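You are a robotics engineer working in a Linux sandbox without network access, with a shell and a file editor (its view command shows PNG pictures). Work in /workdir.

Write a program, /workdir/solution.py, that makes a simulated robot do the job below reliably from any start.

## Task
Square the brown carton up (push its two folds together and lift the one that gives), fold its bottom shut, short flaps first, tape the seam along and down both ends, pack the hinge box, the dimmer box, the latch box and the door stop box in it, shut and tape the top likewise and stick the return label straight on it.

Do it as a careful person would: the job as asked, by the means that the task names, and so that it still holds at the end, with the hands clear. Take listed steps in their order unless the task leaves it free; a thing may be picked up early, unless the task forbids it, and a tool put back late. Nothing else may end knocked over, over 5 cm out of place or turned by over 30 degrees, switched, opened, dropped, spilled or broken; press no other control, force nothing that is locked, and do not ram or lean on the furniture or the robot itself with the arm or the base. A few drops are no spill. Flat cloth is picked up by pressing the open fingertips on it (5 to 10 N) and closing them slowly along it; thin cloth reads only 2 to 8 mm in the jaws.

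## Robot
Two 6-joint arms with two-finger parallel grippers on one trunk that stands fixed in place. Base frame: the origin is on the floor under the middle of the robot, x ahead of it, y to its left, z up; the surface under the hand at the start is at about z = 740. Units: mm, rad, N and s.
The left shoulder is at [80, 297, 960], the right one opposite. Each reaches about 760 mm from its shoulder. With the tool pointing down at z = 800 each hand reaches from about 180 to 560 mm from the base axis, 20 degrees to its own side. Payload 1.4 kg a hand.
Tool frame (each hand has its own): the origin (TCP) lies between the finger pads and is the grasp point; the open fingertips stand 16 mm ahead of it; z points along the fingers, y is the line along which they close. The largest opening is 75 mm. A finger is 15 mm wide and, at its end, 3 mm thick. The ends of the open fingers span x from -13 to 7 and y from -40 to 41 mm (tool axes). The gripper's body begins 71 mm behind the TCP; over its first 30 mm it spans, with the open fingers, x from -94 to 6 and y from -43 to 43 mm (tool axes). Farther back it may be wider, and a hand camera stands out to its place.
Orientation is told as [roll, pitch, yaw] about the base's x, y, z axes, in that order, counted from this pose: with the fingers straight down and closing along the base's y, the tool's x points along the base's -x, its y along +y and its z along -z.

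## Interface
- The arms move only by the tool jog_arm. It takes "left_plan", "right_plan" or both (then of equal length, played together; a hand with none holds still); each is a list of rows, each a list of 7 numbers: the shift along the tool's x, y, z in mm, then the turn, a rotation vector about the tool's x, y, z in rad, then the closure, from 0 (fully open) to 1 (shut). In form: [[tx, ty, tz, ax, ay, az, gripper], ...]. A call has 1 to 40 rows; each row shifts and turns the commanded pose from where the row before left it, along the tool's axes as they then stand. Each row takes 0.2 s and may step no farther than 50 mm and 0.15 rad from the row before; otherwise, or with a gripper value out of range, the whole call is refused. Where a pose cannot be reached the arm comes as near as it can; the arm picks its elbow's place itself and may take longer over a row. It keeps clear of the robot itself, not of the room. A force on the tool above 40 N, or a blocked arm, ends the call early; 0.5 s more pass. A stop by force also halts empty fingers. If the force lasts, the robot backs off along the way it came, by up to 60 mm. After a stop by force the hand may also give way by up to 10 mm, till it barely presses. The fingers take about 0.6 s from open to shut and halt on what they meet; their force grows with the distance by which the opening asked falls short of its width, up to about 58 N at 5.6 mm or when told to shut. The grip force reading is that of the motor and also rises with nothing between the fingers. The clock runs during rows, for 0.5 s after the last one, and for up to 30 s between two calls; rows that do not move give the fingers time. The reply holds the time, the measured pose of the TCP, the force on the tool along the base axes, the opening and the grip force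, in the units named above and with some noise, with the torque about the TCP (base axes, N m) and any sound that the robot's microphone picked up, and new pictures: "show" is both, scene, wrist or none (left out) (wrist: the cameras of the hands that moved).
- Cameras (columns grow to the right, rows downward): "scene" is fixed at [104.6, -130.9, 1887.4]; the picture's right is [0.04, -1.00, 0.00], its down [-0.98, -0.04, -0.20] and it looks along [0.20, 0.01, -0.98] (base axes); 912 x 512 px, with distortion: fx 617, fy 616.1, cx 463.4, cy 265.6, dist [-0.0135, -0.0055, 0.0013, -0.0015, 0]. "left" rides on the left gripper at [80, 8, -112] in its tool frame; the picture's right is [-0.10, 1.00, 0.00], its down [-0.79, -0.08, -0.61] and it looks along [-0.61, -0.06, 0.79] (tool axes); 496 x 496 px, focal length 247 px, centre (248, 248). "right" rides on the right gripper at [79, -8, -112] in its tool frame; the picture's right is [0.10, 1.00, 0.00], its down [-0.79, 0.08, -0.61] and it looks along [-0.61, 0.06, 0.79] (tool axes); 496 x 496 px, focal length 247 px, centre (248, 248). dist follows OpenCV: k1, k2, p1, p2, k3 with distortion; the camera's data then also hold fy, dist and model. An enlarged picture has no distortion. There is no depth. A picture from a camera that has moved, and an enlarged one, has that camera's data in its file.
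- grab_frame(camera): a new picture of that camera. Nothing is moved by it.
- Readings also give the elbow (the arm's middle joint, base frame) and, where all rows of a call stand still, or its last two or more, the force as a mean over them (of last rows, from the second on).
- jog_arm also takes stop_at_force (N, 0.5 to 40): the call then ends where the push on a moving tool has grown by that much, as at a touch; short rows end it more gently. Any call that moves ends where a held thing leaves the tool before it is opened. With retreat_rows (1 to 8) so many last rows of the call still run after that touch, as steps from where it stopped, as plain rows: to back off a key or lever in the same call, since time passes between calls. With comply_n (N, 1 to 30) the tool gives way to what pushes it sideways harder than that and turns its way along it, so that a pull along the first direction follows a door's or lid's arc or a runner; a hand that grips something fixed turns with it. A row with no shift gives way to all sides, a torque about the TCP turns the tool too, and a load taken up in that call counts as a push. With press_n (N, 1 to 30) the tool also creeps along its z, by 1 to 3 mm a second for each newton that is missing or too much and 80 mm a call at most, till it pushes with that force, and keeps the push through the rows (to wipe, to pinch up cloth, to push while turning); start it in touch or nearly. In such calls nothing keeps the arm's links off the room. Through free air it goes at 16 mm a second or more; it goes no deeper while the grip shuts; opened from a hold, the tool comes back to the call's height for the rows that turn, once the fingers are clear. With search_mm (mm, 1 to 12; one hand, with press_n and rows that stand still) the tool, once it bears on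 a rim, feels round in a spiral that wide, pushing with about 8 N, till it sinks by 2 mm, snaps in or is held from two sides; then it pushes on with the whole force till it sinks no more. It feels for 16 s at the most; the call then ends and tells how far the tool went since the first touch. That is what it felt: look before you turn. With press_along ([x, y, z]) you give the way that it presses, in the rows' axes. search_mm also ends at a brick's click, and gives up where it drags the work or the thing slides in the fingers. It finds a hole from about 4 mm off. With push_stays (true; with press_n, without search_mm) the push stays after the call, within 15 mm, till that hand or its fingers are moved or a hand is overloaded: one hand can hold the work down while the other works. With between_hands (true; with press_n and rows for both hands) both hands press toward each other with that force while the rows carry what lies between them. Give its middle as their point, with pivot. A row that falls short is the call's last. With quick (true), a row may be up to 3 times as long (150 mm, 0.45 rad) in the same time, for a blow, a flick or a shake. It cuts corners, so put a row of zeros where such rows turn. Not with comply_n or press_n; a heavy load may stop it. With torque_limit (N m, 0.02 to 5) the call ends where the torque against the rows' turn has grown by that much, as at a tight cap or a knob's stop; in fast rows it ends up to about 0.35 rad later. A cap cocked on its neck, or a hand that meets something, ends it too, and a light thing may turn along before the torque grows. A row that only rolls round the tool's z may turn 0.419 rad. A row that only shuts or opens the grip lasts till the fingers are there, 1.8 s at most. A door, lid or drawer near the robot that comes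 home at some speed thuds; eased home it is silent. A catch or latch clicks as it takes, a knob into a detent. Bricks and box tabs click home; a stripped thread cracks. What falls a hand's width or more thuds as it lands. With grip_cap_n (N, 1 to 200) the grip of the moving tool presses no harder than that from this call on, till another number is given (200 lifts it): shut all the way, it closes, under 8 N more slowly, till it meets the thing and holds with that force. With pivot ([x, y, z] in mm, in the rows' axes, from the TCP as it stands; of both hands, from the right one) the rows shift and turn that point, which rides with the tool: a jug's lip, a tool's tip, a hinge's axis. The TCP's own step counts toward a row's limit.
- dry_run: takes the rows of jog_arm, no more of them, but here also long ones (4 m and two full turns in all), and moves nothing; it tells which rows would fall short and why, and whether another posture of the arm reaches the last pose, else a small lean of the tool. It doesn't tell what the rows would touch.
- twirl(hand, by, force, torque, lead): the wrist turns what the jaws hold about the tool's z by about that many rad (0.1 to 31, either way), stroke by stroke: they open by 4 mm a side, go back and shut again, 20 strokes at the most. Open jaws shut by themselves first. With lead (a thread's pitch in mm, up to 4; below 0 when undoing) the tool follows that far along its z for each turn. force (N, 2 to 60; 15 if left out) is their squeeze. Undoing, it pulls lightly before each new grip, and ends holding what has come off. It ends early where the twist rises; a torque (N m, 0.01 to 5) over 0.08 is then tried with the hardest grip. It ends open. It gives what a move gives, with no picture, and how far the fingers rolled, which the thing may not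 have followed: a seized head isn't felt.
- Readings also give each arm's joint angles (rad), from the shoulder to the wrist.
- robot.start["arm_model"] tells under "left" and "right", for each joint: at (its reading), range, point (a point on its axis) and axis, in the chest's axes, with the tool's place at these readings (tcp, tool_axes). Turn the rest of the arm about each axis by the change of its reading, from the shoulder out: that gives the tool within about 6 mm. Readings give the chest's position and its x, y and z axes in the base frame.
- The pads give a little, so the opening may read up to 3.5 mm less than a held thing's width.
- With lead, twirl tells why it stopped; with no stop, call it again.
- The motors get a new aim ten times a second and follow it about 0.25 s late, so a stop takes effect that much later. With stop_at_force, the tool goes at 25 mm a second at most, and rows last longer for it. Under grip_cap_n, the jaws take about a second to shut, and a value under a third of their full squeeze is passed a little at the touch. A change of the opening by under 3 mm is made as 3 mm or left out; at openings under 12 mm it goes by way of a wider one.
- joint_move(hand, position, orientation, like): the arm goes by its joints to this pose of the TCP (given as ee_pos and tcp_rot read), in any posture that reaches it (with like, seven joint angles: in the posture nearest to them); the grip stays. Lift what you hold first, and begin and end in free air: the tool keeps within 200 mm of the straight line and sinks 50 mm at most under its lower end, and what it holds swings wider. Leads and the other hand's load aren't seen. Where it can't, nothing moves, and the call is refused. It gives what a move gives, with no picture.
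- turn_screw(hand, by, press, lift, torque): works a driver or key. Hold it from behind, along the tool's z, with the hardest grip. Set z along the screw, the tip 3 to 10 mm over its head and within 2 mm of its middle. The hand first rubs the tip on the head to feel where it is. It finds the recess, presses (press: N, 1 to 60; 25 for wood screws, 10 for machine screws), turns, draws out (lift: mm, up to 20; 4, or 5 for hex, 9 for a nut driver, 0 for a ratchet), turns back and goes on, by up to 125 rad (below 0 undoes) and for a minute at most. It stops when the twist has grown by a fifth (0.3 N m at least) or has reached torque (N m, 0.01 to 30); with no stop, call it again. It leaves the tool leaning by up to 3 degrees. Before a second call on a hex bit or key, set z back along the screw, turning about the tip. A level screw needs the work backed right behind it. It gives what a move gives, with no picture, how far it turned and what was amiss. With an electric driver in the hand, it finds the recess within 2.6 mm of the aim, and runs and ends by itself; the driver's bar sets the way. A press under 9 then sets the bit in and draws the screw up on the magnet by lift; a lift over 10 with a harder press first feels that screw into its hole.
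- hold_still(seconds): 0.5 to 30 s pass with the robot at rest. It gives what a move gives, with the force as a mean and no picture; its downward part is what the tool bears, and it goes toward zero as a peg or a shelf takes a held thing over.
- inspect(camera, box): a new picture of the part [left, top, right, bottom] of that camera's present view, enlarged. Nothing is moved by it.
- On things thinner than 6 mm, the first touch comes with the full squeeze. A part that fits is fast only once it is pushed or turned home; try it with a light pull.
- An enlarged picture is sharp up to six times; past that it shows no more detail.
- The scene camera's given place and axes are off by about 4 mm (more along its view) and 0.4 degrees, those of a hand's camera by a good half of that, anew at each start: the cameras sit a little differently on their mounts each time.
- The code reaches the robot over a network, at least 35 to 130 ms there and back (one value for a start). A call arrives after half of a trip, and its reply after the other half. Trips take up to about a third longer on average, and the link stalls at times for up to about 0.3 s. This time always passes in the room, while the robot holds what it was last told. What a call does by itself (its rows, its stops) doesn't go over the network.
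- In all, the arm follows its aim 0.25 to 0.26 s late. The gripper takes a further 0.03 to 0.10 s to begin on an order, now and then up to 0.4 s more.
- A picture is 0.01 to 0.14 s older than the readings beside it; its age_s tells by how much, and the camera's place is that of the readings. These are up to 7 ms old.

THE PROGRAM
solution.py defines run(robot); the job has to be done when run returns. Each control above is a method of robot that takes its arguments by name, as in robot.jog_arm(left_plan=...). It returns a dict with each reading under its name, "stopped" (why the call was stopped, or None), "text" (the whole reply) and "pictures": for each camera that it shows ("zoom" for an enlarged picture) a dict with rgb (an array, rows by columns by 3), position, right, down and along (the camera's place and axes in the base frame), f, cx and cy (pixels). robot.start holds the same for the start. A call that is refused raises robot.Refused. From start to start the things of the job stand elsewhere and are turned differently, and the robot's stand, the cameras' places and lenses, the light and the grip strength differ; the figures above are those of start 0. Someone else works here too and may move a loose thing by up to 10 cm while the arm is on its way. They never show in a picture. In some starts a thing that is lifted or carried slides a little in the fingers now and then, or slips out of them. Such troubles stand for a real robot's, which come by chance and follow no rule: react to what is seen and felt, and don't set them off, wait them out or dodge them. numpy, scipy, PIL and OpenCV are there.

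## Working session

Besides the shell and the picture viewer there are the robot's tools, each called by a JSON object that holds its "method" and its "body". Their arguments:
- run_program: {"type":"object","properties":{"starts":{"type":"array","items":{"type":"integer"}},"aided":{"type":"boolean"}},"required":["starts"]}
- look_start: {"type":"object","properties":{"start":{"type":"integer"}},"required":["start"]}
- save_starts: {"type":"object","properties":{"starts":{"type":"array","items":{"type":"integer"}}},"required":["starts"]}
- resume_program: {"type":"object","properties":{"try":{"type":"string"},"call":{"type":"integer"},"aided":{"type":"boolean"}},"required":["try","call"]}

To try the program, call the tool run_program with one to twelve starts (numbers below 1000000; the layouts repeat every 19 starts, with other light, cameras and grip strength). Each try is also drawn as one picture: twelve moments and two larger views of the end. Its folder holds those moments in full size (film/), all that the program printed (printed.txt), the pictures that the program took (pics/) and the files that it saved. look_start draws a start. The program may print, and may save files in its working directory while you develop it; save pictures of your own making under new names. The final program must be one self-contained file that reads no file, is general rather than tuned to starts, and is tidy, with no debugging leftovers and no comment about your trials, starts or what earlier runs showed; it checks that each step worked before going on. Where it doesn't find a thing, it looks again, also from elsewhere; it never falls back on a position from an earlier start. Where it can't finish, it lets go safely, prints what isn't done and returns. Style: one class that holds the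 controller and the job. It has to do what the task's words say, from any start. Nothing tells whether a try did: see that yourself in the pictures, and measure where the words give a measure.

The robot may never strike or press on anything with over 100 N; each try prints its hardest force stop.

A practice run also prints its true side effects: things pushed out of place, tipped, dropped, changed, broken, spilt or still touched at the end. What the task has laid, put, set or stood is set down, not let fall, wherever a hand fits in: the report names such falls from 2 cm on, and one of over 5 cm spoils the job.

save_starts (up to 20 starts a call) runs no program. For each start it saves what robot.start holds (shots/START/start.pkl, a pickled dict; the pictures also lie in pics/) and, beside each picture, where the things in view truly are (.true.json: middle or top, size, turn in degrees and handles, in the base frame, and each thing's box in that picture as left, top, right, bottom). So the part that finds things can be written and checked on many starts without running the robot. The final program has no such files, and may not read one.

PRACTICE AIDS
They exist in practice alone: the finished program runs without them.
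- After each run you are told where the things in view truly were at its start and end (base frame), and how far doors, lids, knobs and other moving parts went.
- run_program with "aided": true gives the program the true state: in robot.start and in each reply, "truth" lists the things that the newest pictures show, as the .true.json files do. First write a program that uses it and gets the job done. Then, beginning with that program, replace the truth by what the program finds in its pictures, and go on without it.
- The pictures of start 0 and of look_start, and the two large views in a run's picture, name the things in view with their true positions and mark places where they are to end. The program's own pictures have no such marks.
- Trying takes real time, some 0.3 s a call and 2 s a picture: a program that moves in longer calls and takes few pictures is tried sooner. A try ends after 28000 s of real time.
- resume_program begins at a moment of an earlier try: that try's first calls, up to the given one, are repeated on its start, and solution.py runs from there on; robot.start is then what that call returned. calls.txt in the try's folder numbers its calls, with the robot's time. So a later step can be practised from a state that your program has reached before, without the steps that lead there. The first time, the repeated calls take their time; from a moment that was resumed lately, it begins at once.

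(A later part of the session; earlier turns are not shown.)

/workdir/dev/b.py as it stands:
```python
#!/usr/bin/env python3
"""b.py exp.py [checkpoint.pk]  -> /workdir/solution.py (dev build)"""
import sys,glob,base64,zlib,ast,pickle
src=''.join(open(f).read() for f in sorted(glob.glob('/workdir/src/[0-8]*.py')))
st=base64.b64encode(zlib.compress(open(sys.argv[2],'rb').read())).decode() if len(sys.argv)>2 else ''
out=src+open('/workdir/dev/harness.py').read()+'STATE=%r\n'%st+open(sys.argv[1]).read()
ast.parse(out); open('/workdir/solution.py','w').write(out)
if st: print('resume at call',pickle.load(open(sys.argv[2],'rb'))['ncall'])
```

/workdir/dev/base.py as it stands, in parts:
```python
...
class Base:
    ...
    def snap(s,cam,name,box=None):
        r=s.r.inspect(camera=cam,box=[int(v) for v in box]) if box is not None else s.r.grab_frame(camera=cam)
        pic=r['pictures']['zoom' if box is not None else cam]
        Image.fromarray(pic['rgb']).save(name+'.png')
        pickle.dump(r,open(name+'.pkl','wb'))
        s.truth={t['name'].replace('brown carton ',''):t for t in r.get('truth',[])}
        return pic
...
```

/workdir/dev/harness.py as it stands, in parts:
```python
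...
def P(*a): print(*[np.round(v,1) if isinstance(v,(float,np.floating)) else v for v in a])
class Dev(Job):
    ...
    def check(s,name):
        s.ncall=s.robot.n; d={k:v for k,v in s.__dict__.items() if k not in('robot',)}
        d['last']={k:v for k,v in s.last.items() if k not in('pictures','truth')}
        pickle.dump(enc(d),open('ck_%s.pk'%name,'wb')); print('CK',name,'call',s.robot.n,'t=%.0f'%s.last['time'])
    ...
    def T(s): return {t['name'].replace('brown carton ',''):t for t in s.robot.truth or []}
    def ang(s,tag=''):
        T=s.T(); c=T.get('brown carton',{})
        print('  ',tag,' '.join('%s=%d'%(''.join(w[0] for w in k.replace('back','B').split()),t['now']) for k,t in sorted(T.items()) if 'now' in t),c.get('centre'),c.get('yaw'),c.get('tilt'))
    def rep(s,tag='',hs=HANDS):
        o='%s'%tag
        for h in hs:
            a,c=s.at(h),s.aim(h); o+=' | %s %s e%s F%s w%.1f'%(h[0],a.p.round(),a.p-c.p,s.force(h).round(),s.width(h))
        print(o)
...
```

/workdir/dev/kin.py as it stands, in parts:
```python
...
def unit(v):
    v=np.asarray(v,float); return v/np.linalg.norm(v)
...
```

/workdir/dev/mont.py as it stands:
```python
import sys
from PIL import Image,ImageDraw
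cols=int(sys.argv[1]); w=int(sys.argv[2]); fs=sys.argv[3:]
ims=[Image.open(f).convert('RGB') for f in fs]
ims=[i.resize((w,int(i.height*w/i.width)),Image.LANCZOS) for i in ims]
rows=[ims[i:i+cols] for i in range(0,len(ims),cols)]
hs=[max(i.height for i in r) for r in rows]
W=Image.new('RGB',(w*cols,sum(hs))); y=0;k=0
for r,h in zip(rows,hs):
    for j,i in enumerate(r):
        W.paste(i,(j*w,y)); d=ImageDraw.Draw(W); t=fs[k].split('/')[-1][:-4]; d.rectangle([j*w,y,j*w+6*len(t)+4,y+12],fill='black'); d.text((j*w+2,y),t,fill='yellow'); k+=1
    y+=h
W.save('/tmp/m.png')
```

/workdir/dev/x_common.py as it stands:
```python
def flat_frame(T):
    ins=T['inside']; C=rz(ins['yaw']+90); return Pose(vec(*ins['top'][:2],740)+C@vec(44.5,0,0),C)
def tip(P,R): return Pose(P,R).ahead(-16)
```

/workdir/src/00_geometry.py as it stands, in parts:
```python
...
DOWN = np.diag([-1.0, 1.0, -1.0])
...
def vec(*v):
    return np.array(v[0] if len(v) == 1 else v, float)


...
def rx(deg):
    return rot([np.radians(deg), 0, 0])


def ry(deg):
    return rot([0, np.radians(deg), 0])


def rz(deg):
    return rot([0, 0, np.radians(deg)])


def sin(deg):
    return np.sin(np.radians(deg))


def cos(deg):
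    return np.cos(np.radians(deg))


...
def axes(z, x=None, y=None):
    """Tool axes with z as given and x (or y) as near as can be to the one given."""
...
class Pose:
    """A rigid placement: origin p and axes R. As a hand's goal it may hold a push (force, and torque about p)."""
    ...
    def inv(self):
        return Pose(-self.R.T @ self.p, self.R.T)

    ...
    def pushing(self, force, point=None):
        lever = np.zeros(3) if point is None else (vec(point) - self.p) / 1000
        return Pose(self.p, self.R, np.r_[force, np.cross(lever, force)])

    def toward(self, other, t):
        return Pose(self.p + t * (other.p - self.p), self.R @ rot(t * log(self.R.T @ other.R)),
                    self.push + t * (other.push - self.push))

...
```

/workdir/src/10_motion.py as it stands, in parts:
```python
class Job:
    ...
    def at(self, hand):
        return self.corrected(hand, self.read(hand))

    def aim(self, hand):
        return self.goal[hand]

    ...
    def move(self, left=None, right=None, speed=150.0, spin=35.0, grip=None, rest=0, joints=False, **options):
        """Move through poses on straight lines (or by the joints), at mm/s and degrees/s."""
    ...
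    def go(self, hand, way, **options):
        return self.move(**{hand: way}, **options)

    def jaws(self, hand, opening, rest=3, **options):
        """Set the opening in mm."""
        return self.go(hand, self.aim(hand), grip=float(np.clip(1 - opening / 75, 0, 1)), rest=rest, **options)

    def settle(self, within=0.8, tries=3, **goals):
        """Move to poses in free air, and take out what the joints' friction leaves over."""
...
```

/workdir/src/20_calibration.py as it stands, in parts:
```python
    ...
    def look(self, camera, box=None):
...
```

View /workdir/start0/pics/000_scene.png

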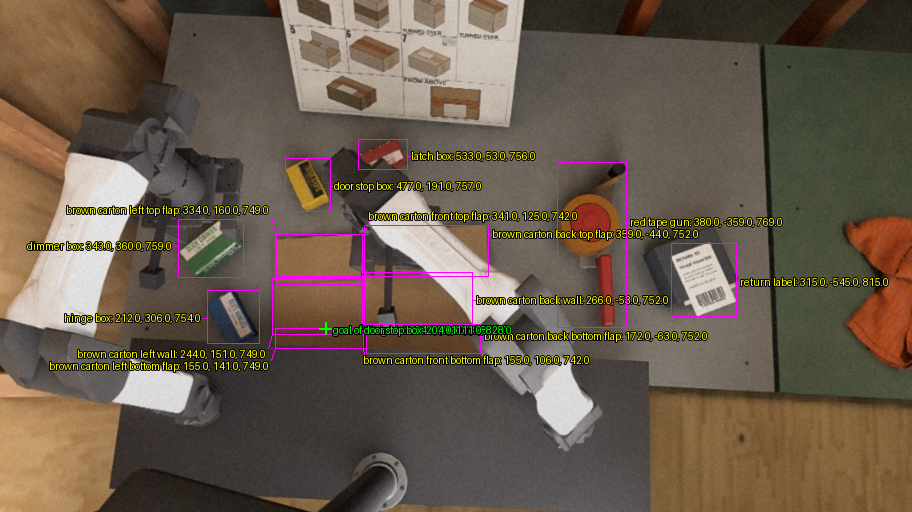

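```bash
cd /workdir; cat dev/x_common.py > dev/e5.py; cat >> dev/e5.py <<'E'
def run(robot):
    s=Dev(robot); s.look('scene'); F=flat_frame(s.T())
    cl=vec(7,-3,16); cr=vec(7,3,16)
    def pl(th):
        RL=F.R@rx(-28-np.interp(th,[50,90],[0,17]))@ry(-25)@DOWN; RR=F.R@rx(20)@ry(-35+np.interp(th,[20,90],[0,15]))@DOWN
        A=vec(0,120,1); C=vec(0,-120-170*cos(th),1+170*sin(th)); d=unit(A-C); f=np.interp(th,[10,30,70,90],[16,14,12,10])
        return Pose(F(A+(0,-4,-2.5))-RL@cl,RL).pushing(F.R@vec(0,-f*d[1],0),F(A)),Pose(F(C+4*d)-RR@cr,RR).pushing(F.R@(f*d),F(C))
    for a0,a1 in ((10,20),(20,30),(30,45),(45,60),(60,75),(75,90)):
        w=[pl(a) for a in np.arange(a0+5,a1+1,5)]
        ok=s.move(left=[x[0] for x in w],right=[x[1] for x in w],speed=50,rest=3); s.rep('a%d'%a1); s.ang()
        if not ok or abs(s.T()['left wall']['now']-a1)>25: break
    s.snap('a90',at=F(0,-100,80)); s.snap('r90','right'); s.snap('l90','left')
    s.check('a90')
E
python3 dev/b.py dev/e5.py runs/015_start8/ck_open.pk
```

```text
resume at call 39
```

{"method": "resume_program", "body": {"try": "015_start8", "call": 39, "aided": true}}

```text
start 8: the program ran to its end; ended at 54 s after 10 calls; force stops 0; side effects: returns right is still touched; returns back is still touched; returns left is still touched; picture: runs/017_start8/film.png
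truly, at the start (base frame, mm): brown carton middle [353.0, 120.0, 742.0], turned -89.0 degrees; hinge box middle [352.0, 436.0, 754.0], turned -103.0 degrees; brown carton inside top [308.0, 119.0, 828.0], turned -89.0 degrees; dimmer box middle [543.0, 418.0, 759.0], turned -9.0 degrees; latch box middle [405.0, 316.0, 756.0], turned 115.0 degrees; door stop box middle [550.0, 297.0, 757.0], turned -1.0 degrees; return label middle [464.0, -403.0, 815.0], turned -89.0 degrees; brown carton back bottom flap middle [262.0, -52.0, 752.0], turned to 0.0 degrees (shut 90.0, open 0.0); brown carton back wall middle [356.0, -50.0, 752.0], turned to 178.0 degrees (shut 90.0, open 0.0); brown carton front bottom flap middle [259.0, 118.0, 742.0], turned to 0.0 degrees (shut 90.0, open 0.0); brown carton left bottom flap middle [262.0, 153.0, 749.0], turned to 0.0 degrees (shut 90.0, open 0.0); brown carton back top flap middle [450.0, -48.0, 752.0], turned to 0.0 degrees (shut 90.0, open 0.0); brown carton left wall middle [352.0, 155.0, 749.0], turned to 2.0 degrees (shut 90.0, open 0.0); brown carton front top flap middle [447.0, 122.0, 742.0], turned to 0.0 degrees (shut 90.0, open 0.0); brown carton left top flap middle [442.0, 157.0, 749.0], turned to 0.0 degrees (shut 90.0, open 0.0); red tape gun middle [379.0, -271.0, 769.0], turned 3.0 degrees
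truly, at the end (base frame, mm): brown carton middle [338.0, 87.0, 742.0], turned -86.0 degrees; hinge box middle [352.0, 436.0, 754.0], turned -103.0 degrees; dimmer box middle [543.0, 418.0, 759.0], turned -9.0 degrees; latch box middle [405.0, 316.0, 756.0], turned 115.0 degrees; door stop box middle [550.0, 297.0, 757.0], turned -1.0 degrees; return label middle [464.0, -403.0, 815.0], turned -89.0 degrees; brown carton left wall middle [327.0, 234.0, 824.0], turned to 107.6 degrees (shut 90.0, open 0.0); brown carton right wall middle [344.0, -9.0, 825.0], turned to 107.6 degrees (shut 90.0, open 0.0); brown carton left top flap middle [417.0, 240.0, 824.0], turned to -0.0 degrees (shut 90.0, open 0.0); brown carton left bottom flap middle [238.0, 228.0, 824.0], turned to -0.0 degrees (shut 90.0, open 0.0); brown carton back wall middle [334.0, 138.0, 907.0], turned to 72.4 degrees (shut 90.0, open 0.0); brown carton right top flap middle [434.0, -3.0, 825.0], turned to -0.0 degrees (shut 90.0, open 0.0); brown carton right bottom flap middle [255.0, -15.0, 825.0], turned to -0.0 degrees (shut 90.0, open 0.0); brown carton back top flap middle [428.0, 145.0, 907.0], turned to 0.0 degrees (shut 90.0, open 0.0); brown carton back bottom flap middle [240.0, 132.0, 907.0], turned to 0.0 degrees (shut 90.0, open 0.0); brown carton front top flap middle [431.0, 93.0, 742.0], turned to 0.0 degrees (shut 90.0, open 0.0)
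truly, parts that move: brown carton back bottom flap turns from 90 (shut) to 0 (open) degrees: 0 at the start, 0 to 0 on the way, 0 at the end; brown carton back wall turns from 90 (shut) to 0 (open) degrees: 178 at the start, 72.4 to 178 on the way, 72.4 at the end; brown carton front bottom flap turns from 90 (shut) to 0 (open) degrees: 0 at the start, 0 to 0.1 on the way, 0.1 at the end; brown carton left bottom flap turns from 90 (shut) to 0 (open) degrees: 0 at the start, 0 to 0 on the way, -0 at the end; brown carton back top flap turns from 90 (shut) to 0 (open) degrees: 0 at the start, 0 to 0 on the way, 0 at the end; brown carton left wall turns from 90 (shut) to 0 (open) degrees: 2 at the start, 2 to 107.6 on the way, 107.6 at the end; brown carton front top flap turns from 90 (shut) to 0 (open) degrees: 0 at the start, 0 to 0 on the way, 0 at the end; brown carton left top flap turns from 90 (shut) to 0 (open) degrees: 0 at the start, 0 to 0 on the way, -0 at the end
a20 | l [348. 242. 753.] e[-1.2 -3.2  0.3] F[ 0. 12. -2.] w0.0 | r [ 355. -159.  818.] e[2.3 6.7 4. ] F[  1. -12.   1.] w0.0
    Bbf=0 Btf=0 Bw=158 fbf=0 ftf=0 lbf=0 ltf=0 lw=21 [352.0, 117.0, 742.0] -89.0 0
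a30 | l [347. 242. 753.] e[-2.  -3.1  0.4] F[-2. 12.  0.] w0.0 | r [ 361. -144.  848.] e[7.4 9.6 8.2] F[ -0. -13.   4.] w0.0
    Bbf=0 Btf=0 Bw=146 fbf=0 ftf=0 lbf=0 ltf=0 lw=33 [353.0, 117.0, 742.0] -88.0 0
a45 | l [344. 240. 752.] e[-4.8 -5.5 -0.1] F[ 0. 10. -0.] w0.0 | r [366. -96. 899.] e[11.8 30.6 24. ] F[-0. -6.  6.] w0.0
    Bbf=0 Btf=0 Bw=120 fbf=0 ftf=0 lbf=0 ltf=0 lw=59 [353.0, 113.0, 742.0] -86.0 0
a60 | l [332. 222. 758.] e[-17.2 -24.8   6. ] F[-1.  2. -1.] w0.0 | r [360. -53. 924.] e[ 5.5 38.8 21.8] F[-1. -3.  3.] w0.0
    Bbf=0 Btf=0 Bw=95 fbf=0 ftf=0 lbf=0 ltf=0 lw=84 [344.0, 91.0, 746.0] -84.0 2
a75 | l [328. 222. 759.] e[-20.7 -25.5   8.4] F[-0.  0. -0.] w0.0 | r [349. -19. 926.] e[-5.4 31.6  7.9] F[-1. -3.  0.] w0.0
    Bbf=0 Btf=0 Bw=83 fbf=0 ftf=0 lbf=0 ltf=0 lw=96 [338.0, 85.0, 742.0] -85.0 0
a90 | l [332. 228. 757.] e[-16.8 -21.5   8.4] F[-0. -0.  1.] w0.0 | r [346.  16. 921.] e[-8.6 22.6 -3. ] F[-2. -4.  0.] w0.0
    Bbf=0 Btf=0 Bw=72 fbf=0 ftf=0 lbf=0 ltf=0 lw=107 [338.0, 87.0, 742.0] -86.0 0
CK a90 call 49 t=54
```

```bash
cd /workdir; python3 dev/mont.py 3 520 runs/017_start8/a90.png runs/017_start8/r90.png runs/017_start8/l90.png; cat dev/x_common.py > dev/e5.py; cat >> dev/e5.py <<'E'
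def run(robot):
    s=Dev(robot); s.look('scene')
    a=s.at('right'); l=s.at('left')
    s.move(left=[Pose(l.p+(0,20,0),l.R),Pose(l.p+(0,150,120),l.R)],speed=60,rest=2); s.rep('lefto'); s.ang()
    r=s.aim('right')
    for k in (.25,.5,.75,1):
        s.go('right',r.toward(Pose(a.p+(0,-40,10),a.R),k),speed=30,rest=3); s.rep('k',['right']); s.look('scene'); s.ang()
    for d in (60,80,100,120,150,190):
        s.go('right',Pose(a.p+(0,-d,10),a.R),speed=30,rest=3); s.rep('d',['right']); s.look('scene'); s.ang()
    s.robot.hold_still(seconds=10); s.snap('b',at=(340,50,820)); s.ang('10s')
    s.check('sq')
E
python3 dev/b.py dev/e5.py runs/017_start8/ck_a90.pk
```

```text
resume at call 49
```

{"method": "resume_program", "body": {"try": "017_start8", "call": 49, "aided": true}}

```text
start 8: the program ran to its end; ended at 90 s after 24 calls; force stops 0; side effects: none; picture: runs/018_start8/film.png
truly, at the start (base frame, mm): brown carton middle [353.0, 120.0, 742.0], turned -89.0 degrees; hinge box middle [352.0, 436.0, 754.0], turned -103.0 degrees; brown carton inside top [308.0, 119.0, 828.0], turned -89.0 degrees; dimmer box middle [543.0, 418.0, 759.0], turned -9.0 degrees; latch box middle [405.0, 316.0, 756.0], turned 115.0 degrees; door stop box middle [550.0, 297.0, 757.0], turned -1.0 degrees; return label middle [464.0, -403.0, 815.0], turned -89.0 degrees; brown carton back bottom flap middle [262.0, -52.0, 752.0], turned to 0.0 degrees (shut 90.0, open 0.0); brown carton back wall middle [356.0, -50.0, 752.0], turned to 178.0 degrees (shut 90.0, open 0.0); brown carton front bottom flap middle [259.0, 118.0, 742.0], turned to 0.0 degrees (shut 90.0, open 0.0); brown carton left bottom flap middle [262.0, 153.0, 749.0], turned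 to 0.0 degrees (shut 90.0, open 0.0); brown carton back top flap middle [450.0, -48.0, 752.0], turned to 0.0 degrees (shut 90.0, open 0.0); brown carton left wall middle [352.0, 155.0, 749.0], turned to 2.0 degrees (shut 90.0, open 0.0); brown carton front top flap middle [447.0, 122.0, 742.0], turned to 0.0 degrees (shut 90.0, open 0.0); brown carton left top flap middle [442.0, 157.0, 749.0], turned to 0.0 degrees (shut 90.0, open 0.0); red tape gun middle [379.0, -271.0, 769.0], turned 3.0 degrees
truly, at the end (base frame, mm): brown carton middle [336.0, 96.0, 742.0], turned -86.0 degrees; hinge box middle [352.0, 436.0, 754.0], turned -103.0 degrees; brown carton inside top [292.0, 93.0, 828.0], turned -86.0 degrees; dimmer box middle [543.0, 418.0, 759.0], turned -9.0 degrees; latch box middle [405.0, 316.0, 756.0], turned 115.0 degrees; door stop box middle [550.0, 297.0, 757.0], turned -1.0 degrees; return label middle [464.0, -403.0, 815.0], turned -89.0 degrees; brown carton right wall middle [348.0, -81.0, 807.0], turned to 49.0 degrees (shut 90.0, open 0.0); brown carton back wall middle [343.0, -16.0, 874.0], turned to 131.0 degrees (shut 90.0, open 0.0); brown carton right bottom flap middle [258.0, -87.0, 806.0], turned to -0.0 degrees (shut 90.0, open 0.0); brown carton right top flap middle [437.0, -75.0, 806.0], turned to -0.0 degrees (shut 90.0, open 0.0); brown carton back bottom flap middle [250.0, -22.0, 874.0], turned to 0.0 degrees (shut 90.0, open 0.0); red tape gun middle [379.0, -271.0, 769.0], turned 3.0 degrees; brown carton back top flap middle [437.0, -10.0, 874.0], turned to 0.0 degrees (shut 90.0, open 0.0); brown carton left wall middle [332.0, 161.0, 809.0], turned to 49.0 degrees (shut 90.0, open 0.0); brown carton left top flap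 middle [422.0, 167.0, 809.0], turned to -0.0 degrees (shut 90.0, open 0.0)
truly, parts that move: brown carton back bottom flap turns from 90 (shut) to 0 (open) degrees: 0 at the start, 0 to 0 on the way, 0 at the end; brown carton back wall turns from 90 (shut) to 0 (open) degrees: 178 at the start, 72.4 to 178 on the way, 131 at the end; brown carton front bottom flap turns from 90 (shut) to 0 (open) degrees: 0 at the start, 0 to 0.1 on the way, 0.1 at the end; brown carton left bottom flap turns from 90 (shut) to 0 (open) degrees: 0 at the start, 0 to 0 on the way, -0 at the end; brown carton back top flap turns from 90 (shut) to 0 (open) degrees: 0 at the start, 0 to 0 on the way, 0 at the end; brown carton left wall turns from 90 (shut) to 0 (open) degrees: 2 at the start, 2 to 107.6 on the way, 49 at the end; brown carton front top flap turns from 90 (shut) to 0 (open) degrees: 0 at the start, 0 to 0 on the way, 0 at the end; brown carton left top flap turns from 90 (shut) to 0 (open) degrees: 0 at the start, 0 to 0 on the way, -0 at the end
lefto | l [331. 376. 878.] e[-0.9 -1.6  1.2] F[-0. -2. -1.] w0.0 | r [347.  16. 921.] e[-8.2 22.7 -3. ] F[-2. -2.  0.] w0.0
    Bbf=0 Btf=0 Bw=72 fbf=0 lbf=0 ltf=0 lw=107 rbf=0 rtf=0 rw=107 [338.0, 87.0, 742.0] -86.0 0
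k | r [348.   9. 923.] e[-4.9 19.7 -2.7] F[2. 3. 0.] w0.0
    Bbf=0 Btf=0 Bw=75 fbf=0 lbf=0 ltf=0 lw=104 rbf=0 rtf=0 rw=104 [337.0, 89.0, 742.0] -86.0 0
k | r [348.  -2. 926.] e[-3.  13.4 -2. ] F[1. 2. 1.] w0.0
    Bbf=0 Btf=0 Bw=79 fbf=0 lbf=0 ltf=0 lw=100 rbf=0 rtf=0 rw=100 [337.0, 90.0, 742.0] -86.0 0
k | r [348. -14. 927.] e[-1.   5.9 -1.9] F[2. 2. 0.] w0.0
    Bbf=0 Btf=0 Bw=84 ftf=0 lbf=0 ltf=0 lw=96 rbf=0 rtf=0 rw=96 [337.0, 92.0, 742.0] -86.0 0
k | r [347. -25. 929.] e[ 0.3 -0.5 -2.1] F[2. 0. 0.] w0.0
    Bbf=0 Btf=0 Bw=88 ftf=0 lbf=0 ltf=0 lw=91 rbf=0 rtf=0 rw=91 [336.0, 96.0, 742.0] -86.0 0
d | r [346. -44. 929.] e[-0.2  0.3 -1.6] F[ 1.  2. -0.] w0.0
    Bbf=0 Btf=0 Bw=131 fbf=0 lbf=0 ltf=0 lw=49 rbf=0 rw=49 [336.0, 96.0, 742.0] -86.0 0
d | r [347. -64. 931.] e[ 0.3  0.3 -0.4] F[1. 1. 0.] w0.0
    Bbf=0 Btf=0 Bw=131 lbf=0 ltf=0 lw=49 rbf=0 rw=49 [336.0, 96.0, 742.0] -86.0 0
d | r [347. -83. 929.] e[ 0.5  0.8 -2.3] F[-0.  1.  1.] w0.0
    Bbf=0 Btf=0 Bw=131 lbf=0 ltf=0 lw=49 rbf=0 rw=49 [336.0, 96.0, 742.0] -86.0 0
d | r [ 347. -102.  930.] e[ 0.7  2.5 -0.9] F[ 1.  2. -0.] w0.0
    Bbf=0 Btf=0 Bw=131 lbf=0 ltf=0 lw=49 rbf=0 rw=49 [336.0, 96.0, 742.0] -86.0 0
d | r [ 347. -134.  929.] e[ 0.9  0.4 -1.7] F[2. 1. 0.] w0.0
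    Bbf=0 Btf=0 Bw=131 lbf=0 ltf=0 lw=49 rbf=0 rw=49 [336.0, 96.0, 742.0] -86.0 0
d | r [ 348. -173.  930.] e[ 1.7  1.1 -1. ] F[2. 2. 1.] w0.0
    Bbf=0 Btf=0 Bw=131 lbf=0 ltf=0 lw=49 rbf=0 rw=49 [336.0, 96.0, 742.0] -86.0 0
   10s Bbf=0 Btf=0 Bw=131 lbf=0 ltf=0 lw=49 rbf=0 rw=49 [336.0, 96.0, 742.0] -86.0 0
CK sq call 73 t=79
```

View /tmp/m.png

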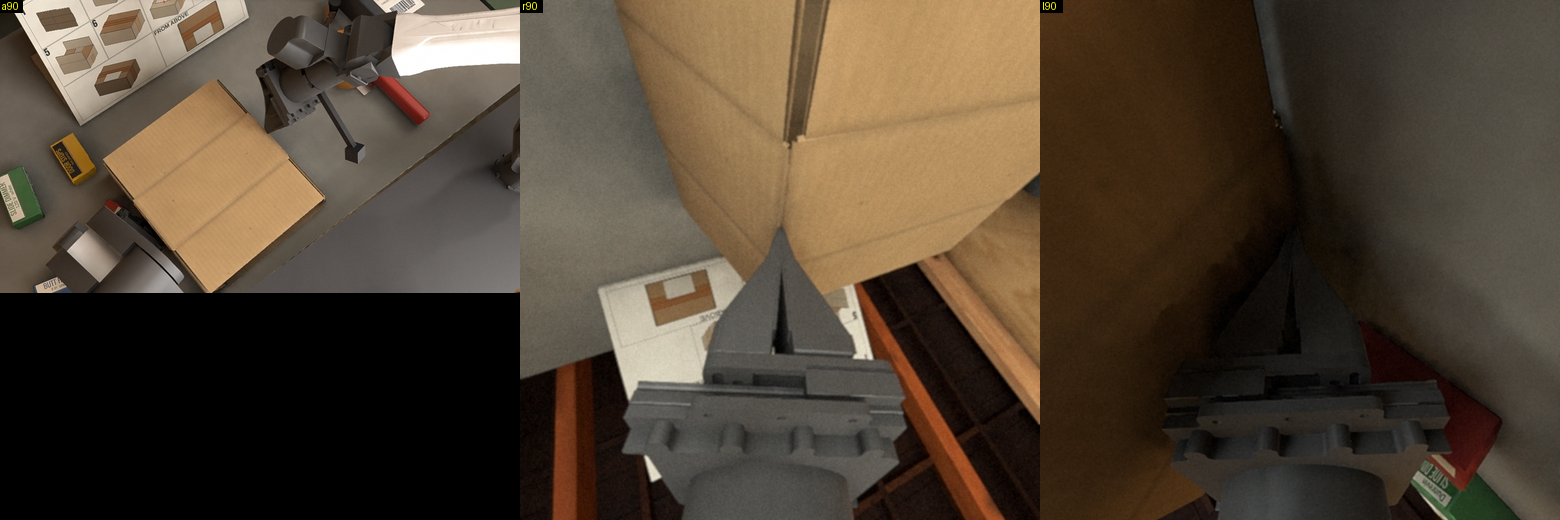

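```bash
cd /workdir; cat >> dev/x_common.py <<'E'
def front_frame(T):
    c=T['brown carton']; return Pose(vec(*c['centre'][:2],740),rz(c['yaw']+90))
E
cat dev/x_common.py > dev/e5.py; cat >> dev/e5.py <<'E'
def run(robot):
    s=Dev(robot); s.look('scene')
    l=s.at('left')
    s.move(left=[Pose(l.p+(0,20,0),l.R),Pose(l.p+(0,150,120),l.R),Pose(l.p+(0,300,200),DOWN)],speed=120,rest=2); s.rep('lefto'); s.ang()
    F=front_frame(s.T()); cr=vec(7,3,16); a=s.at('right'); P('corner',F.inv()(a(cr)))
    RR=s.aim('right').R
    def top(th,f,out=0,dy=0):
        C=vec(0,-120-170*cos(th)+dy,7+170*sin(th)+out)
        return Pose(F(C)-RR@cr,RR).pushing(vec(0,0,-f),F(C))
    s.go('right',[top(t,1.5,-2) for t in (108,115,120,125,130)],speed=40,rest=3); s.rep('130',['right']); s.look('scene'); s.ang()
    s.snap('a130',at=F(0,0,80))
    s.go('right',[top(t,0,0) for t in range(125,89,-5)]+[top(90,0,30,-20)],speed=40,rest=5); s.rep('rel',['right']); s.look('scene'); s.ang()
    s.check('sq')
E
python3 dev/b.py dev/e5.py runs/017_start8/ck_a90.pk
```

```text
resume at call 49
```

{"method": "resume_program", "body": {"try": "017_start8", "call": 49, "aided": true}}

```text
start 8: the program ran to its end; ended at 70 s after 7 calls; force stops 0; side effects: none; picture: runs/019_start8/film.png
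truly, at the start (base frame, mm): brown carton middle [353.0, 120.0, 742.0], turned -89.0 degrees; hinge box middle [352.0, 436.0, 754.0], turned -103.0 degrees; brown carton inside top [308.0, 119.0, 828.0], turned -89.0 degrees; dimmer box middle [543.0, 418.0, 759.0], turned -9.0 degrees; latch box middle [405.0, 316.0, 756.0], turned 115.0 degrees; door stop box middle [550.0, 297.0, 757.0], turned -1.0 degrees; return label middle [464.0, -403.0, 815.0], turned -89.0 degrees; brown carton back bottom flap middle [262.0, -52.0, 752.0], turned to 0.0 degrees (shut 90.0, open 0.0); brown carton back wall middle [356.0, -50.0, 752.0], turned to 178.0 degrees (shut 90.0, open 0.0); brown carton front bottom flap middle [259.0, 118.0, 742.0], turned to 0.0 degrees (shut 90.0, open 0.0); brown carton left bottom flap middle [262.0, 153.0, 749.0], turned to 0.0 degrees (shut 90.0, open 0.0); brown carton back top flap middle [450.0, -48.0, 752.0], turned to 0.0 degrees (shut 90.0, open 0.0); brown carton left wall middle [352.0, 155.0, 749.0], turned to 2.0 degrees (shut 90.0, open 0.0); brown carton front top flap middle [447.0, 122.0, 742.0], turned to 0.0 degrees (shut 90.0, open 0.0); brown carton left top flap middle [442.0, 157.0, 749.0], turned to 0.0 degrees (shut 90.0, open 0.0); red tape gun middle [379.0, -271.0, 769.0], turned 3.0 degrees
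truly, at the end (base frame, mm): brown carton middle [338.0, 89.0, 742.0], turned -86.0 degrees; hinge box middle [352.0, 436.0, 754.0], turned -103.0 degrees; dimmer box middle [543.0, 418.0, 759.0], turned -9.0 degrees; latch box middle [405.0, 316.0, 756.0], turned 115.0 degrees; door stop box middle [550.0, 297.0, 757.0], turned -1.0 degrees; return label middle [464.0, -403.0, 815.0], turned -89.0 degrees; brown carton back wall middle [342.0, 25.0, 903.0], turned to 112.0 degrees (shut 90.0, open 0.0); brown carton back bottom flap middle [248.0, 19.0, 903.0], turned to 0.0 degrees (shut 90.0, open 0.0); brown carton right wall middle [348.0, -65.0, 822.0], turned to 68.0 degrees (shut 90.0, open 0.0); brown carton back top flap middle [436.0, 32.0, 903.0], turned to 0.0 degrees (shut 90.0, open 0.0); brown carton right bottom flap middle [259.0, -71.0, 822.0], turned to -0.0 degrees (shut 90.0, open 0.0); brown carton right top flap middle [438.0, -58.0, 822.0], turned to -0.0 degrees (shut 90.0, open 0.0); brown carton left wall middle [331.0, 178.0, 823.0], turned to 68.0 degrees (shut 90.0, open 0.0); brown carton front bottom flap middle [244.0, 82.0, 742.0], turned to 0.1 degrees (shut 90.0, open 0.0); brown carton front top flap middle [431.0, 95.0, 742.0], turned to 0.0 degrees (shut 90.0, open 0.0); red tape gun middle [379.0, -271.0, 769.0], turned 3.0 degrees
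truly, parts that move: brown carton back bottom flap turns from 90 (shut) to 0 (open) degrees: 0 at the start, 0 to 0 on the way, 0 at the end; brown carton back wall turns from 90 (shut) to 0 (open) degrees: 178 at the start, 51.7 to 178 on the way, 112 at the end; brown carton front bottom flap turns from 90 (shut) to 0 (open) degrees: 0 at the start, 0 to 0.1 on the way, 0.1 at the end; brown carton left bottom flap turns from 90 (shut) to 0 (open) degrees: 0 at the start, 0 to 0 on the way, -0 at the end; brown carton back top flap turns from 90 (shut) to 0 (open) degrees: 0 at the start, 0 to 0 on the way, 0 at the end; brown carton left wall turns from 90 (shut) to 0 (open) degrees: 2 at the start, 2 to 128.3 on the way, 68 at the end; brown carton front top flap turns from 90 (shut) to 0 (open) degrees: 0 at the start, 0 to 0 on the way, 0 at the end; brown carton left top flap turns from 90 (shut) to 0 (open) degrees: 0 at the start, 0 to 0 on the way, -0 at the end
lefto | l [330. 528. 958.] e[-1.5  0.7  1. ] F[-1.  1.  1.] w0.0 | r [346.  16. 921.] e[-8.4 22.6 -2.8] F[-1. -2.  0.] w0.0
    Bbf=0 Btf=0 Bw=72 fbf=0 ftf=0 ltf=0 lw=107 rbf=0 rtf=0 rw=107 [338.0, 87.0, 742.0] -86.0 0
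corner [  2.2 -61.5 166.6]
130 | r [340.  67. 892.] e[-0.3 -0.4  1.5] F[ 1. -1.  1.] w0.0
    Bbf=0 Btf=0 Bw=51 fbf=0 ftf=0 lbf=0 lw=128 rbf=0 rtf=0 rw=128 [338.0, 88.0, 742.0] -86.0 0
rel | r [348. -61. 960.] e[-1.   0.8 -2.6] F[ 0.  1. -0.] w0.0
    Bbf=0 Btf=0 Bw=112 fbf=0 ftf=0 lw=68 rbf=0 rtf=0 rw=68 [338.0, 89.0, 742.0] -86.0 0
CK sq call 56 t=70
```

```bash
cd /workdir; cat dev/x_common.py > dev/e5.py; cat >> dev/e5.py <<'E'
def run(robot):
    s=Dev(robot); s.look('scene')
    l=s.at('left'); a=s.at('right')
    s.move(left=Pose(l.p+(0,0,-3),l.R),right=Pose(a.p+(0,2,-3),a.R),rest=1)
    s.move(left=Pose(l.p+(0,-90,-3),l.R),right=Pose(a.p+(0,-88,-3),a.R),speed=60,rest=1); s.ang(); l=s.at('left')
    s.move(left=[Pose(l.p+(0,20,0),l.R),Pose(l.p+(0,150,120),l.R),Pose(l.p+(0,300,200),DOWN)],speed=120,rest=2); s.rep('lefto'); s.ang()
    F=front_frame(s.T()); cr=vec(7,3,16); a=s.at('right'); P('corner',F.inv()(a(cr)))
    RR=s.aim('right').R
    def top(th,f,out=0,dy=0):
        C=vec(0,-120-170*cos(th)+dy,7+170*sin(th)+out)
        return Pose(F(C)-RR@cr,RR).pushing(vec(0,0,-f),F(C))
    s.go('right',[top(t,1.5,-2) for t in (108,115,120,125,130,135,140,145,150,152)],speed=60,rest=3); s.rep('150',['right']); s.look('scene'); s.ang()
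    s.snap('a150',at=F(0,0,80))
    s.go('right',[top(t,0,0) for t in range(145,89,-5)]+[top(90,0,30,-20)],speed=60,rest=5); s.rep('rel',['right']); s.look('scene'); s.ang()
    s.snap('a',at=F(0,0,80))
    s.check('sq')
E
python3 dev/b.py dev/e5.py runs/017_start8/ck_a90.pk
```

```text
resume at call 49
```

{"method": "resume_program", "body": {"try": "017_start8", "call": 49, "aided": true}}

```text
start 8: the program ran to its end; ended at 75 s after 10 calls; force stops 0; side effects: none; picture: runs/020_start8/film.png
truly, at the start (base frame, mm): brown carton middle [353.0, 120.0, 742.0], turned -89.0 degrees; hinge box middle [352.0, 436.0, 754.0], turned -103.0 degrees; brown carton inside top [308.0, 119.0, 828.0], turned -89.0 degrees; dimmer box middle [543.0, 418.0, 759.0], turned -9.0 degrees; latch box middle [405.0, 316.0, 756.0], turned 115.0 degrees; door stop box middle [550.0, 297.0, 757.0], turned -1.0 degrees; return label middle [464.0, -403.0, 815.0], turned -89.0 degrees; brown carton back bottom flap middle [262.0, -52.0, 752.0], turned to 0.0 degrees (shut 90.0, open 0.0); brown carton back wall middle [356.0, -50.0, 752.0], turned to 178.0 degrees (shut 90.0, open 0.0); brown carton front bottom flap middle [259.0, 118.0, 742.0], turned to 0.0 degrees (shut 90.0, open 0.0); brown carton left bottom flap middle [262.0, 153.0, 749.0], turned to 0.0 degrees (shut 90.0, open 0.0); brown carton back top flap middle [450.0, -48.0, 752.0], turned to 0.0 degrees (shut 90.0, open 0.0); brown carton left wall middle [352.0, 155.0, 749.0], turned to 2.0 degrees (shut 90.0, open 0.0); brown carton front top flap middle [447.0, 122.0, 742.0], turned to 0.0 degrees (shut 90.0, open 0.0); brown carton left top flap middle [442.0, 157.0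, 749.0], turned to 0.0 degrees (shut 90.0, open 0.0); red tape gun middle [379.0, -271.0, 769.0], turned 3.0 degrees
truly, at the end (base frame, mm): brown carton middle [347.0, 56.0, 742.0], turned -88.0 degrees; hinge box middle [352.0, 436.0, 754.0], turned -103.0 degrees; dimmer box middle [543.0, 418.0, 759.0], turned -9.0 degrees; latch box middle [405.0, 316.0, 756.0], turned 115.0 degrees; door stop box middle [550.0, 297.0, 757.0], turned -1.0 degrees; return label middle [464.0, -403.0, 815.0], turned -89.0 degrees; brown carton right wall middle [352.0, -74.0, 828.0], turned to 84.2 degrees (shut 90.0, open 0.0); brown carton right bottom flap middle [262.0, -78.0, 828.0], turned to -0.0 degrees (shut 90.0, open 0.0); brown carton right top flap middle [442.0, -71.0, 828.0], turned to -0.0 degrees (shut 90.0, open 0.0); brown carton back wall middle [348.0, 39.0, 915.0], turned to 95.8 degrees (shut 90.0, open 0.0); brown carton back bottom flap middle [254.0, 36.0, 915.0], turned to 0.0 degrees (shut 90.0, open 0.0); brown carton back top flap middle [442.0, 42.0, 915.0], turned to 0.0 degrees (shut 90.0, open 0.0); red tape gun middle [379.0, -271.0, 769.0], turned 3.0 degrees; brown carton left wall middle [343.0, 169.0, 828.0], turned to 84.2 degrees (shut 90.0, open 0.0); brown carton front bottom flap middle [253.0, 52.0, 742.0], turned to 0.1 degrees (shut 90.0, open 0.0); brown carton left bottom flap middle [253.0, 166.0, 828.0], turned to -0.0 degrees (shut 90.0, open 0.0)
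truly, parts that move: brown carton back bottom flap turns from 90 (shut) to 0 (open) degrees: 0 at the start, 0 to 0 on the way, 0 at the end; brown carton back wall turns from 90 (shut) to 0 (open) degrees: 178 at the start, 45 to 178 on the way, 95.8 at the end; brown carton front bottom flap turns from 90 (shut) to 0 (open) degrees: 0 at the start, 0 to 0.1 on the way, 0.1 at the end; brown carton left bottom flap turns from 90 (shut) to 0 (open) degrees: 0 at the start, 0 to 0 on the way, -0 at the end; brown carton back top flap turns from 90 (shut) to 0 (open) degrees: 0 at the start, 0 to 0 on the way, 0 at the end; brown carton left wall turns from 90 (shut) to 0 (open) degrees: 2 at the start, 2 to 135 on the way, 84.2 at the end; brown carton front top flap turns from 90 (shut) to 0 (open) degrees: 0 at the start, 0 to 0 on the way, 0 at the end; brown carton left top flap turns from 90 (shut) to 0 (open) degrees: 0 at the start, 0 to 0 on the way, -0 at the end
    Bbf=0 Btf=0 Bw=73 lbf=0 ltf=0 lw=106 rbf=0 rtf=0 rw=106 [338.0, 4.0, 742.0] -87.0 0
lefto | l [331. 442. 952.] e[-1.6  0.4  0.8] F[-2.  0. -0.] w0.0 | r [349. -70. 920.] e[2.9 1.7 2.2] F[-0. -0.  1.] w0.0
    Bbf=0 Btf=0 Bw=73 fbf=0 ftf=0 lw=106 rbf=0 rtf=0 rw=106 [338.0, 4.0, 742.0] -87.0 0
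corner [  6.1 -64.9 165.8]
150 | r [351.  32. 862.] e[12.4  7.8 22.1] F[-2. -4.  8.] w0.0
    Bbf=0 Btf=0 Bw=45 fbf=0 ftf=0 lw=135 rbf=0 rtf=0 rw=135 [349.0, 54.0, 742.0] -88.0 0
rel | r [ 346. -145.  959.] e[-1.4  1.  -2.3] F[-0.  0. -0.] w0.0
    Bbf=0 Btf=0 Bw=95 fbf=0 lw=84 rbf=0 rtf=0 rw=84 [347.0, 56.0, 742.0] -88.0 0
CK sq call 59 t=75
```

```bash
cd /workdir; cat >> dev/x_common.py <<'E'
def gun_frame(T):
    g=T['red tape gun']; return Pose(g['centre'],rz(g['yaw']))@Pose((141,-52,0))
UP=np.column_stack([(0,0,-1),(0,-1,0),(-1,0,0)]).astype(float)
def lookat(s,h,cam,at,up=(0,0,1)):
    z=unit(vec(at)-vec(cam)); R=axes(z,y=-vec(up)); return Pose(cam,R)@s.mount[h].inv()
E
cat dev/x_common.py > dev/e6.py; cat >> dev/e6.py <<'E'
def run(robot):
    s=Dev(robot); s.look('scene'); F=flat_frame(s.T()); G=gun_frame(s.T()); s.G0=G; s.F0=F
    H=Pose((-205,34,-3),ry(-30)@DOWN); g=G@H
    s.move(right=g+(0,0,90),left=lookat(s,'left',(400,60,900),G(-100,0,30)),grip={'right':.25,'left':1},joints=True,speed=220,rest=1)
    s.settle(right=g+(0,0,40)); s.snap('pre','right'); o=s.settle(right=g); s.rep('at')
    s.snap('at','left',at=G(-150,0,30),r=200)
    s.jaws('right',0); s.rep('shut'); s.hold=G.inv()@s.at('right'); P(s.hold.p)
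    s.go('right',g+(0,0,80),speed=60,rest=4); s.rep('lift'); P(s.last['right_ft_torque'],s.T().get('red tape gun'))
    s.snap('lift','left',at=G(-150,0,60),r=200); s.snap('liftr','right')
    s.check('gun')
    U=Pose((400,-150,850),UP)
    s.move(right=[g+(0,0,180),U@s.hold],left=lookat(s,'left',(330,120,900),U(-50,0,0)),joints=True,rest=4); s.rep('up'); P(s.last['right_ft_torque'],s.T().get('red tape gun'))
    P((s.at('right')@s.hold.inv())(-141,52,0))
    s.snap('up','left'); s.snap('upr','right'); s.snap('ups',at=U(-50,0,0))
    s.check('up')
E
python3 dev/b.py dev/e6.py runs/006_start8/ck_cal.pk
```

```text
resume at call 24
```

{"method": "resume_program", "body": {"try": "006_start8", "call": 24, "aided": true}}

```text
start 8: the program ran to its end; ended at 53 s after 20 calls; force stops 0; side effects: returns left is still touched; returns left top is still touched; returns gun is still touched; picture: runs/021_start8/film.png
truly, at the start (base frame, mm): brown carton middle [353.0, 120.0, 742.0], turned -89.0 degrees; hinge box middle [352.0, 436.0, 754.0], turned -103.0 degrees; brown carton inside top [308.0, 119.0, 828.0], turned -89.0 degrees; dimmer box middle [543.0, 418.0, 759.0], turned -9.0 degrees; latch box middle [405.0, 316.0, 756.0], turned 115.0 degrees; door stop box middle [550.0, 297.0, 757.0], turned -1.0 degrees; return label middle [464.0, -403.0, 815.0], turned -89.0 degrees; brown carton back bottom flap middle [262.0, -52.0, 752.0], turned to 0.0 degrees (shut 90.0, open 0.0); brown carton back wall middle [356.0, -50.0, 752.0], turned to 178.0 degrees (shut 90.0, open 0.0); brown carton front bottom flap middle [259.0, 118.0, 742.0], turned to 0.0 degrees (shut 90.0, open 0.0); brown carton left bottom flap middle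 [262.0, 153.0, 749.0], turned to 0.0 degrees (shut 90.0, open 0.0); brown carton back top flap middle [450.0, -48.0, 752.0], turned to 0.0 degrees (shut 90.0, open 0.0); brown carton left wall middle [352.0, 155.0, 749.0], turned to 2.0 degrees (shut 90.0, open 0.0); brown carton front top flap middle [447.0, 122.0, 742.0], turned to 0.0 degrees (shut 90.0, open 0.0); brown carton left top flap middle [442.0, 157.0, 749.0], turned to 0.0 degrees (shut 90.0, open 0.0); red tape gun middle [379.0, -271.0, 769.0], turned 3.0 degrees
truly, at the end (base frame, mm): brown carton middle [296.0, 82.0, 742.0], turned -96.0 degrees; hinge box middle [352.0, 436.0, 754.0], turned -103.0 degrees; brown carton inside top [252.0, 87.0, 828.0], turned -96.0 degrees; dimmer box middle [543.0, 418.0, 759.0], turned -9.0 degrees; latch box middle [405.0, 316.0, 756.0], turned 115.0 degrees; door stop box middle [550.0, 297.0, 757.0], turned -1.0 degrees; return label middle [464.0, -403.0, 815.0], turned -89.0 degrees; red tape gun middle [364.0, -206.0, 934.0], turned 92.0 degrees; brown carton back top flap middle [373.0, -96.0, 752.0], turned to -1.2 degrees (shut 90.0, open 0.0); leaflet middle [637.0, -262.0, 873.0], turned -63.0 degrees; brown carton front top flap middle [390.0, 73.0, 742.0], turned to -0.0 degrees (shut 90.0, open 0.0); brown carton left top flap middle [389.0, 108.0, 748.0], turned to 0.3 degrees (shut 90.0, open 0.0); brown carton back wall middle [280.0, -87.0, 752.0], turned to 178.0 degrees (shut 90.0, open 0.0); label feeder middle [490.0, -403.0, 777.0], turned -89.0 degrees; brown carton left wall middle [300.0, 117.0, 749.0], turned to 2.0 degrees (shut 90.0, open 0.0); brown carton right bottom flap middle [187.0, -113.0, 745.0], turned to -0.0 degrees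 (shut 90.0, open 0.0)
truly, parts that move: brown carton back bottom flap turns from 90 (shut) to 0 (open) degrees: 0 at the start, 0 to 0 on the way, 0 at the end; brown carton back wall turns from 90 (shut) to 0 (open) degrees: 178 at the start, 178 to 178 on the way, 178 at the end; brown carton front bottom flap turns from 90 (shut) to 0 (open) degrees: 0 at the start, 0 to 0 on the way, 0 at the end; brown carton left bottom flap turns from 90 (shut) to 0 (open) degrees: 0 at the start, 0 to 0 on the way, 0 at the end; brown carton back top flap turns from 90 (shut) to 0 (open) degrees: 0 at the start, -1.4 to 0 on the way, -1.2 at the end; brown carton left wall turns from 90 (shut) to 0 (open) degrees: 2 at the start, 2 to 2 on the way, 2 at the end; brown carton front top flap turns from 90 (shut) to 0 (open) degrees: 0 at the start, 0 to 0 on the way, -0 at the end; brown carton left top flap turns from 90 (shut) to 0 (open) degrees: 0 at the start, 0 to 0.3 on the way, 0.3 at the end
  !! room left -34.6 call 26
  [26] STOP stopped in row 33 (left hand): the arm was blocked (forearm on something outside); the com
at | l [534. -87. 857.] e[-0.1  0.  -0.1] F[-0.  1.  4.] w0.0 | r [ 316. -292.  766.] e[1.4 0.9 1.3] F[-0. -0.  1.] w56.1
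shut | l [534. -87. 857.] e[-0.1  0.  -0.1] F[-1.  1.  4.] w0.0 | r [ 316. -292.  766.] e[0.5 1.3 0.6] F[-0. -0.  2.] w21.9
[-205.4   34.6   -3.2]
lift | l [534. -88. 857.] e[-0.4 -0.2 -0.2] F[-0.  2.  4.] w0.0 | r [ 293. -294.  832.] e[-23.1  -1.7 -13.8] F[-0. -0. -5.] w21.9
[-0.15, 0.28, 0.01] {'name': 'red tape gun', 'centre': [353.0, -278.0, 830.0], 'size': [307.0, 125.0, 58.0], 'yaw': 3.0, 'tilt': 6, 'foot_top_z': [785.0, 874.0], 'handles': [[261.0, -301.0, 839.0]]}
CK gun call 40 t=43
  !! room left -57.9 call 41
  !! room right -48.2 call 41
  [41] STOP stopped in row 40 (left hand): the arm was blocked (forearm on something outside); the com
up | l [522. -85. 833.] e[0. 0. 0.] F[-2.  1.  5.] w0.0 | r [ 376. -224.  988.] e[0. 0. 0.] F[-0.  0. -4.] w21.9
[-0.17, 0.02, -0.03] {'name': 'red tape gun', 'centre': [364.0, -206.0, 934.0], 'size': [307.0, 125.0, 58.0], 'yaw': 92.0, 'tilt': 74, 'foot_top_z': [768.0, 1099.0], 'handles': [[374.0, -246.0, 1019.0]]}
[ 362.1 -198.8  927.9]
CK up call 44 t=53
```

```bash
cd /workdir/runs/021_start8; python3 ../../dev/mont.py 3 520 pre.png liftr.png ups.png
```

```text
(no output)
```

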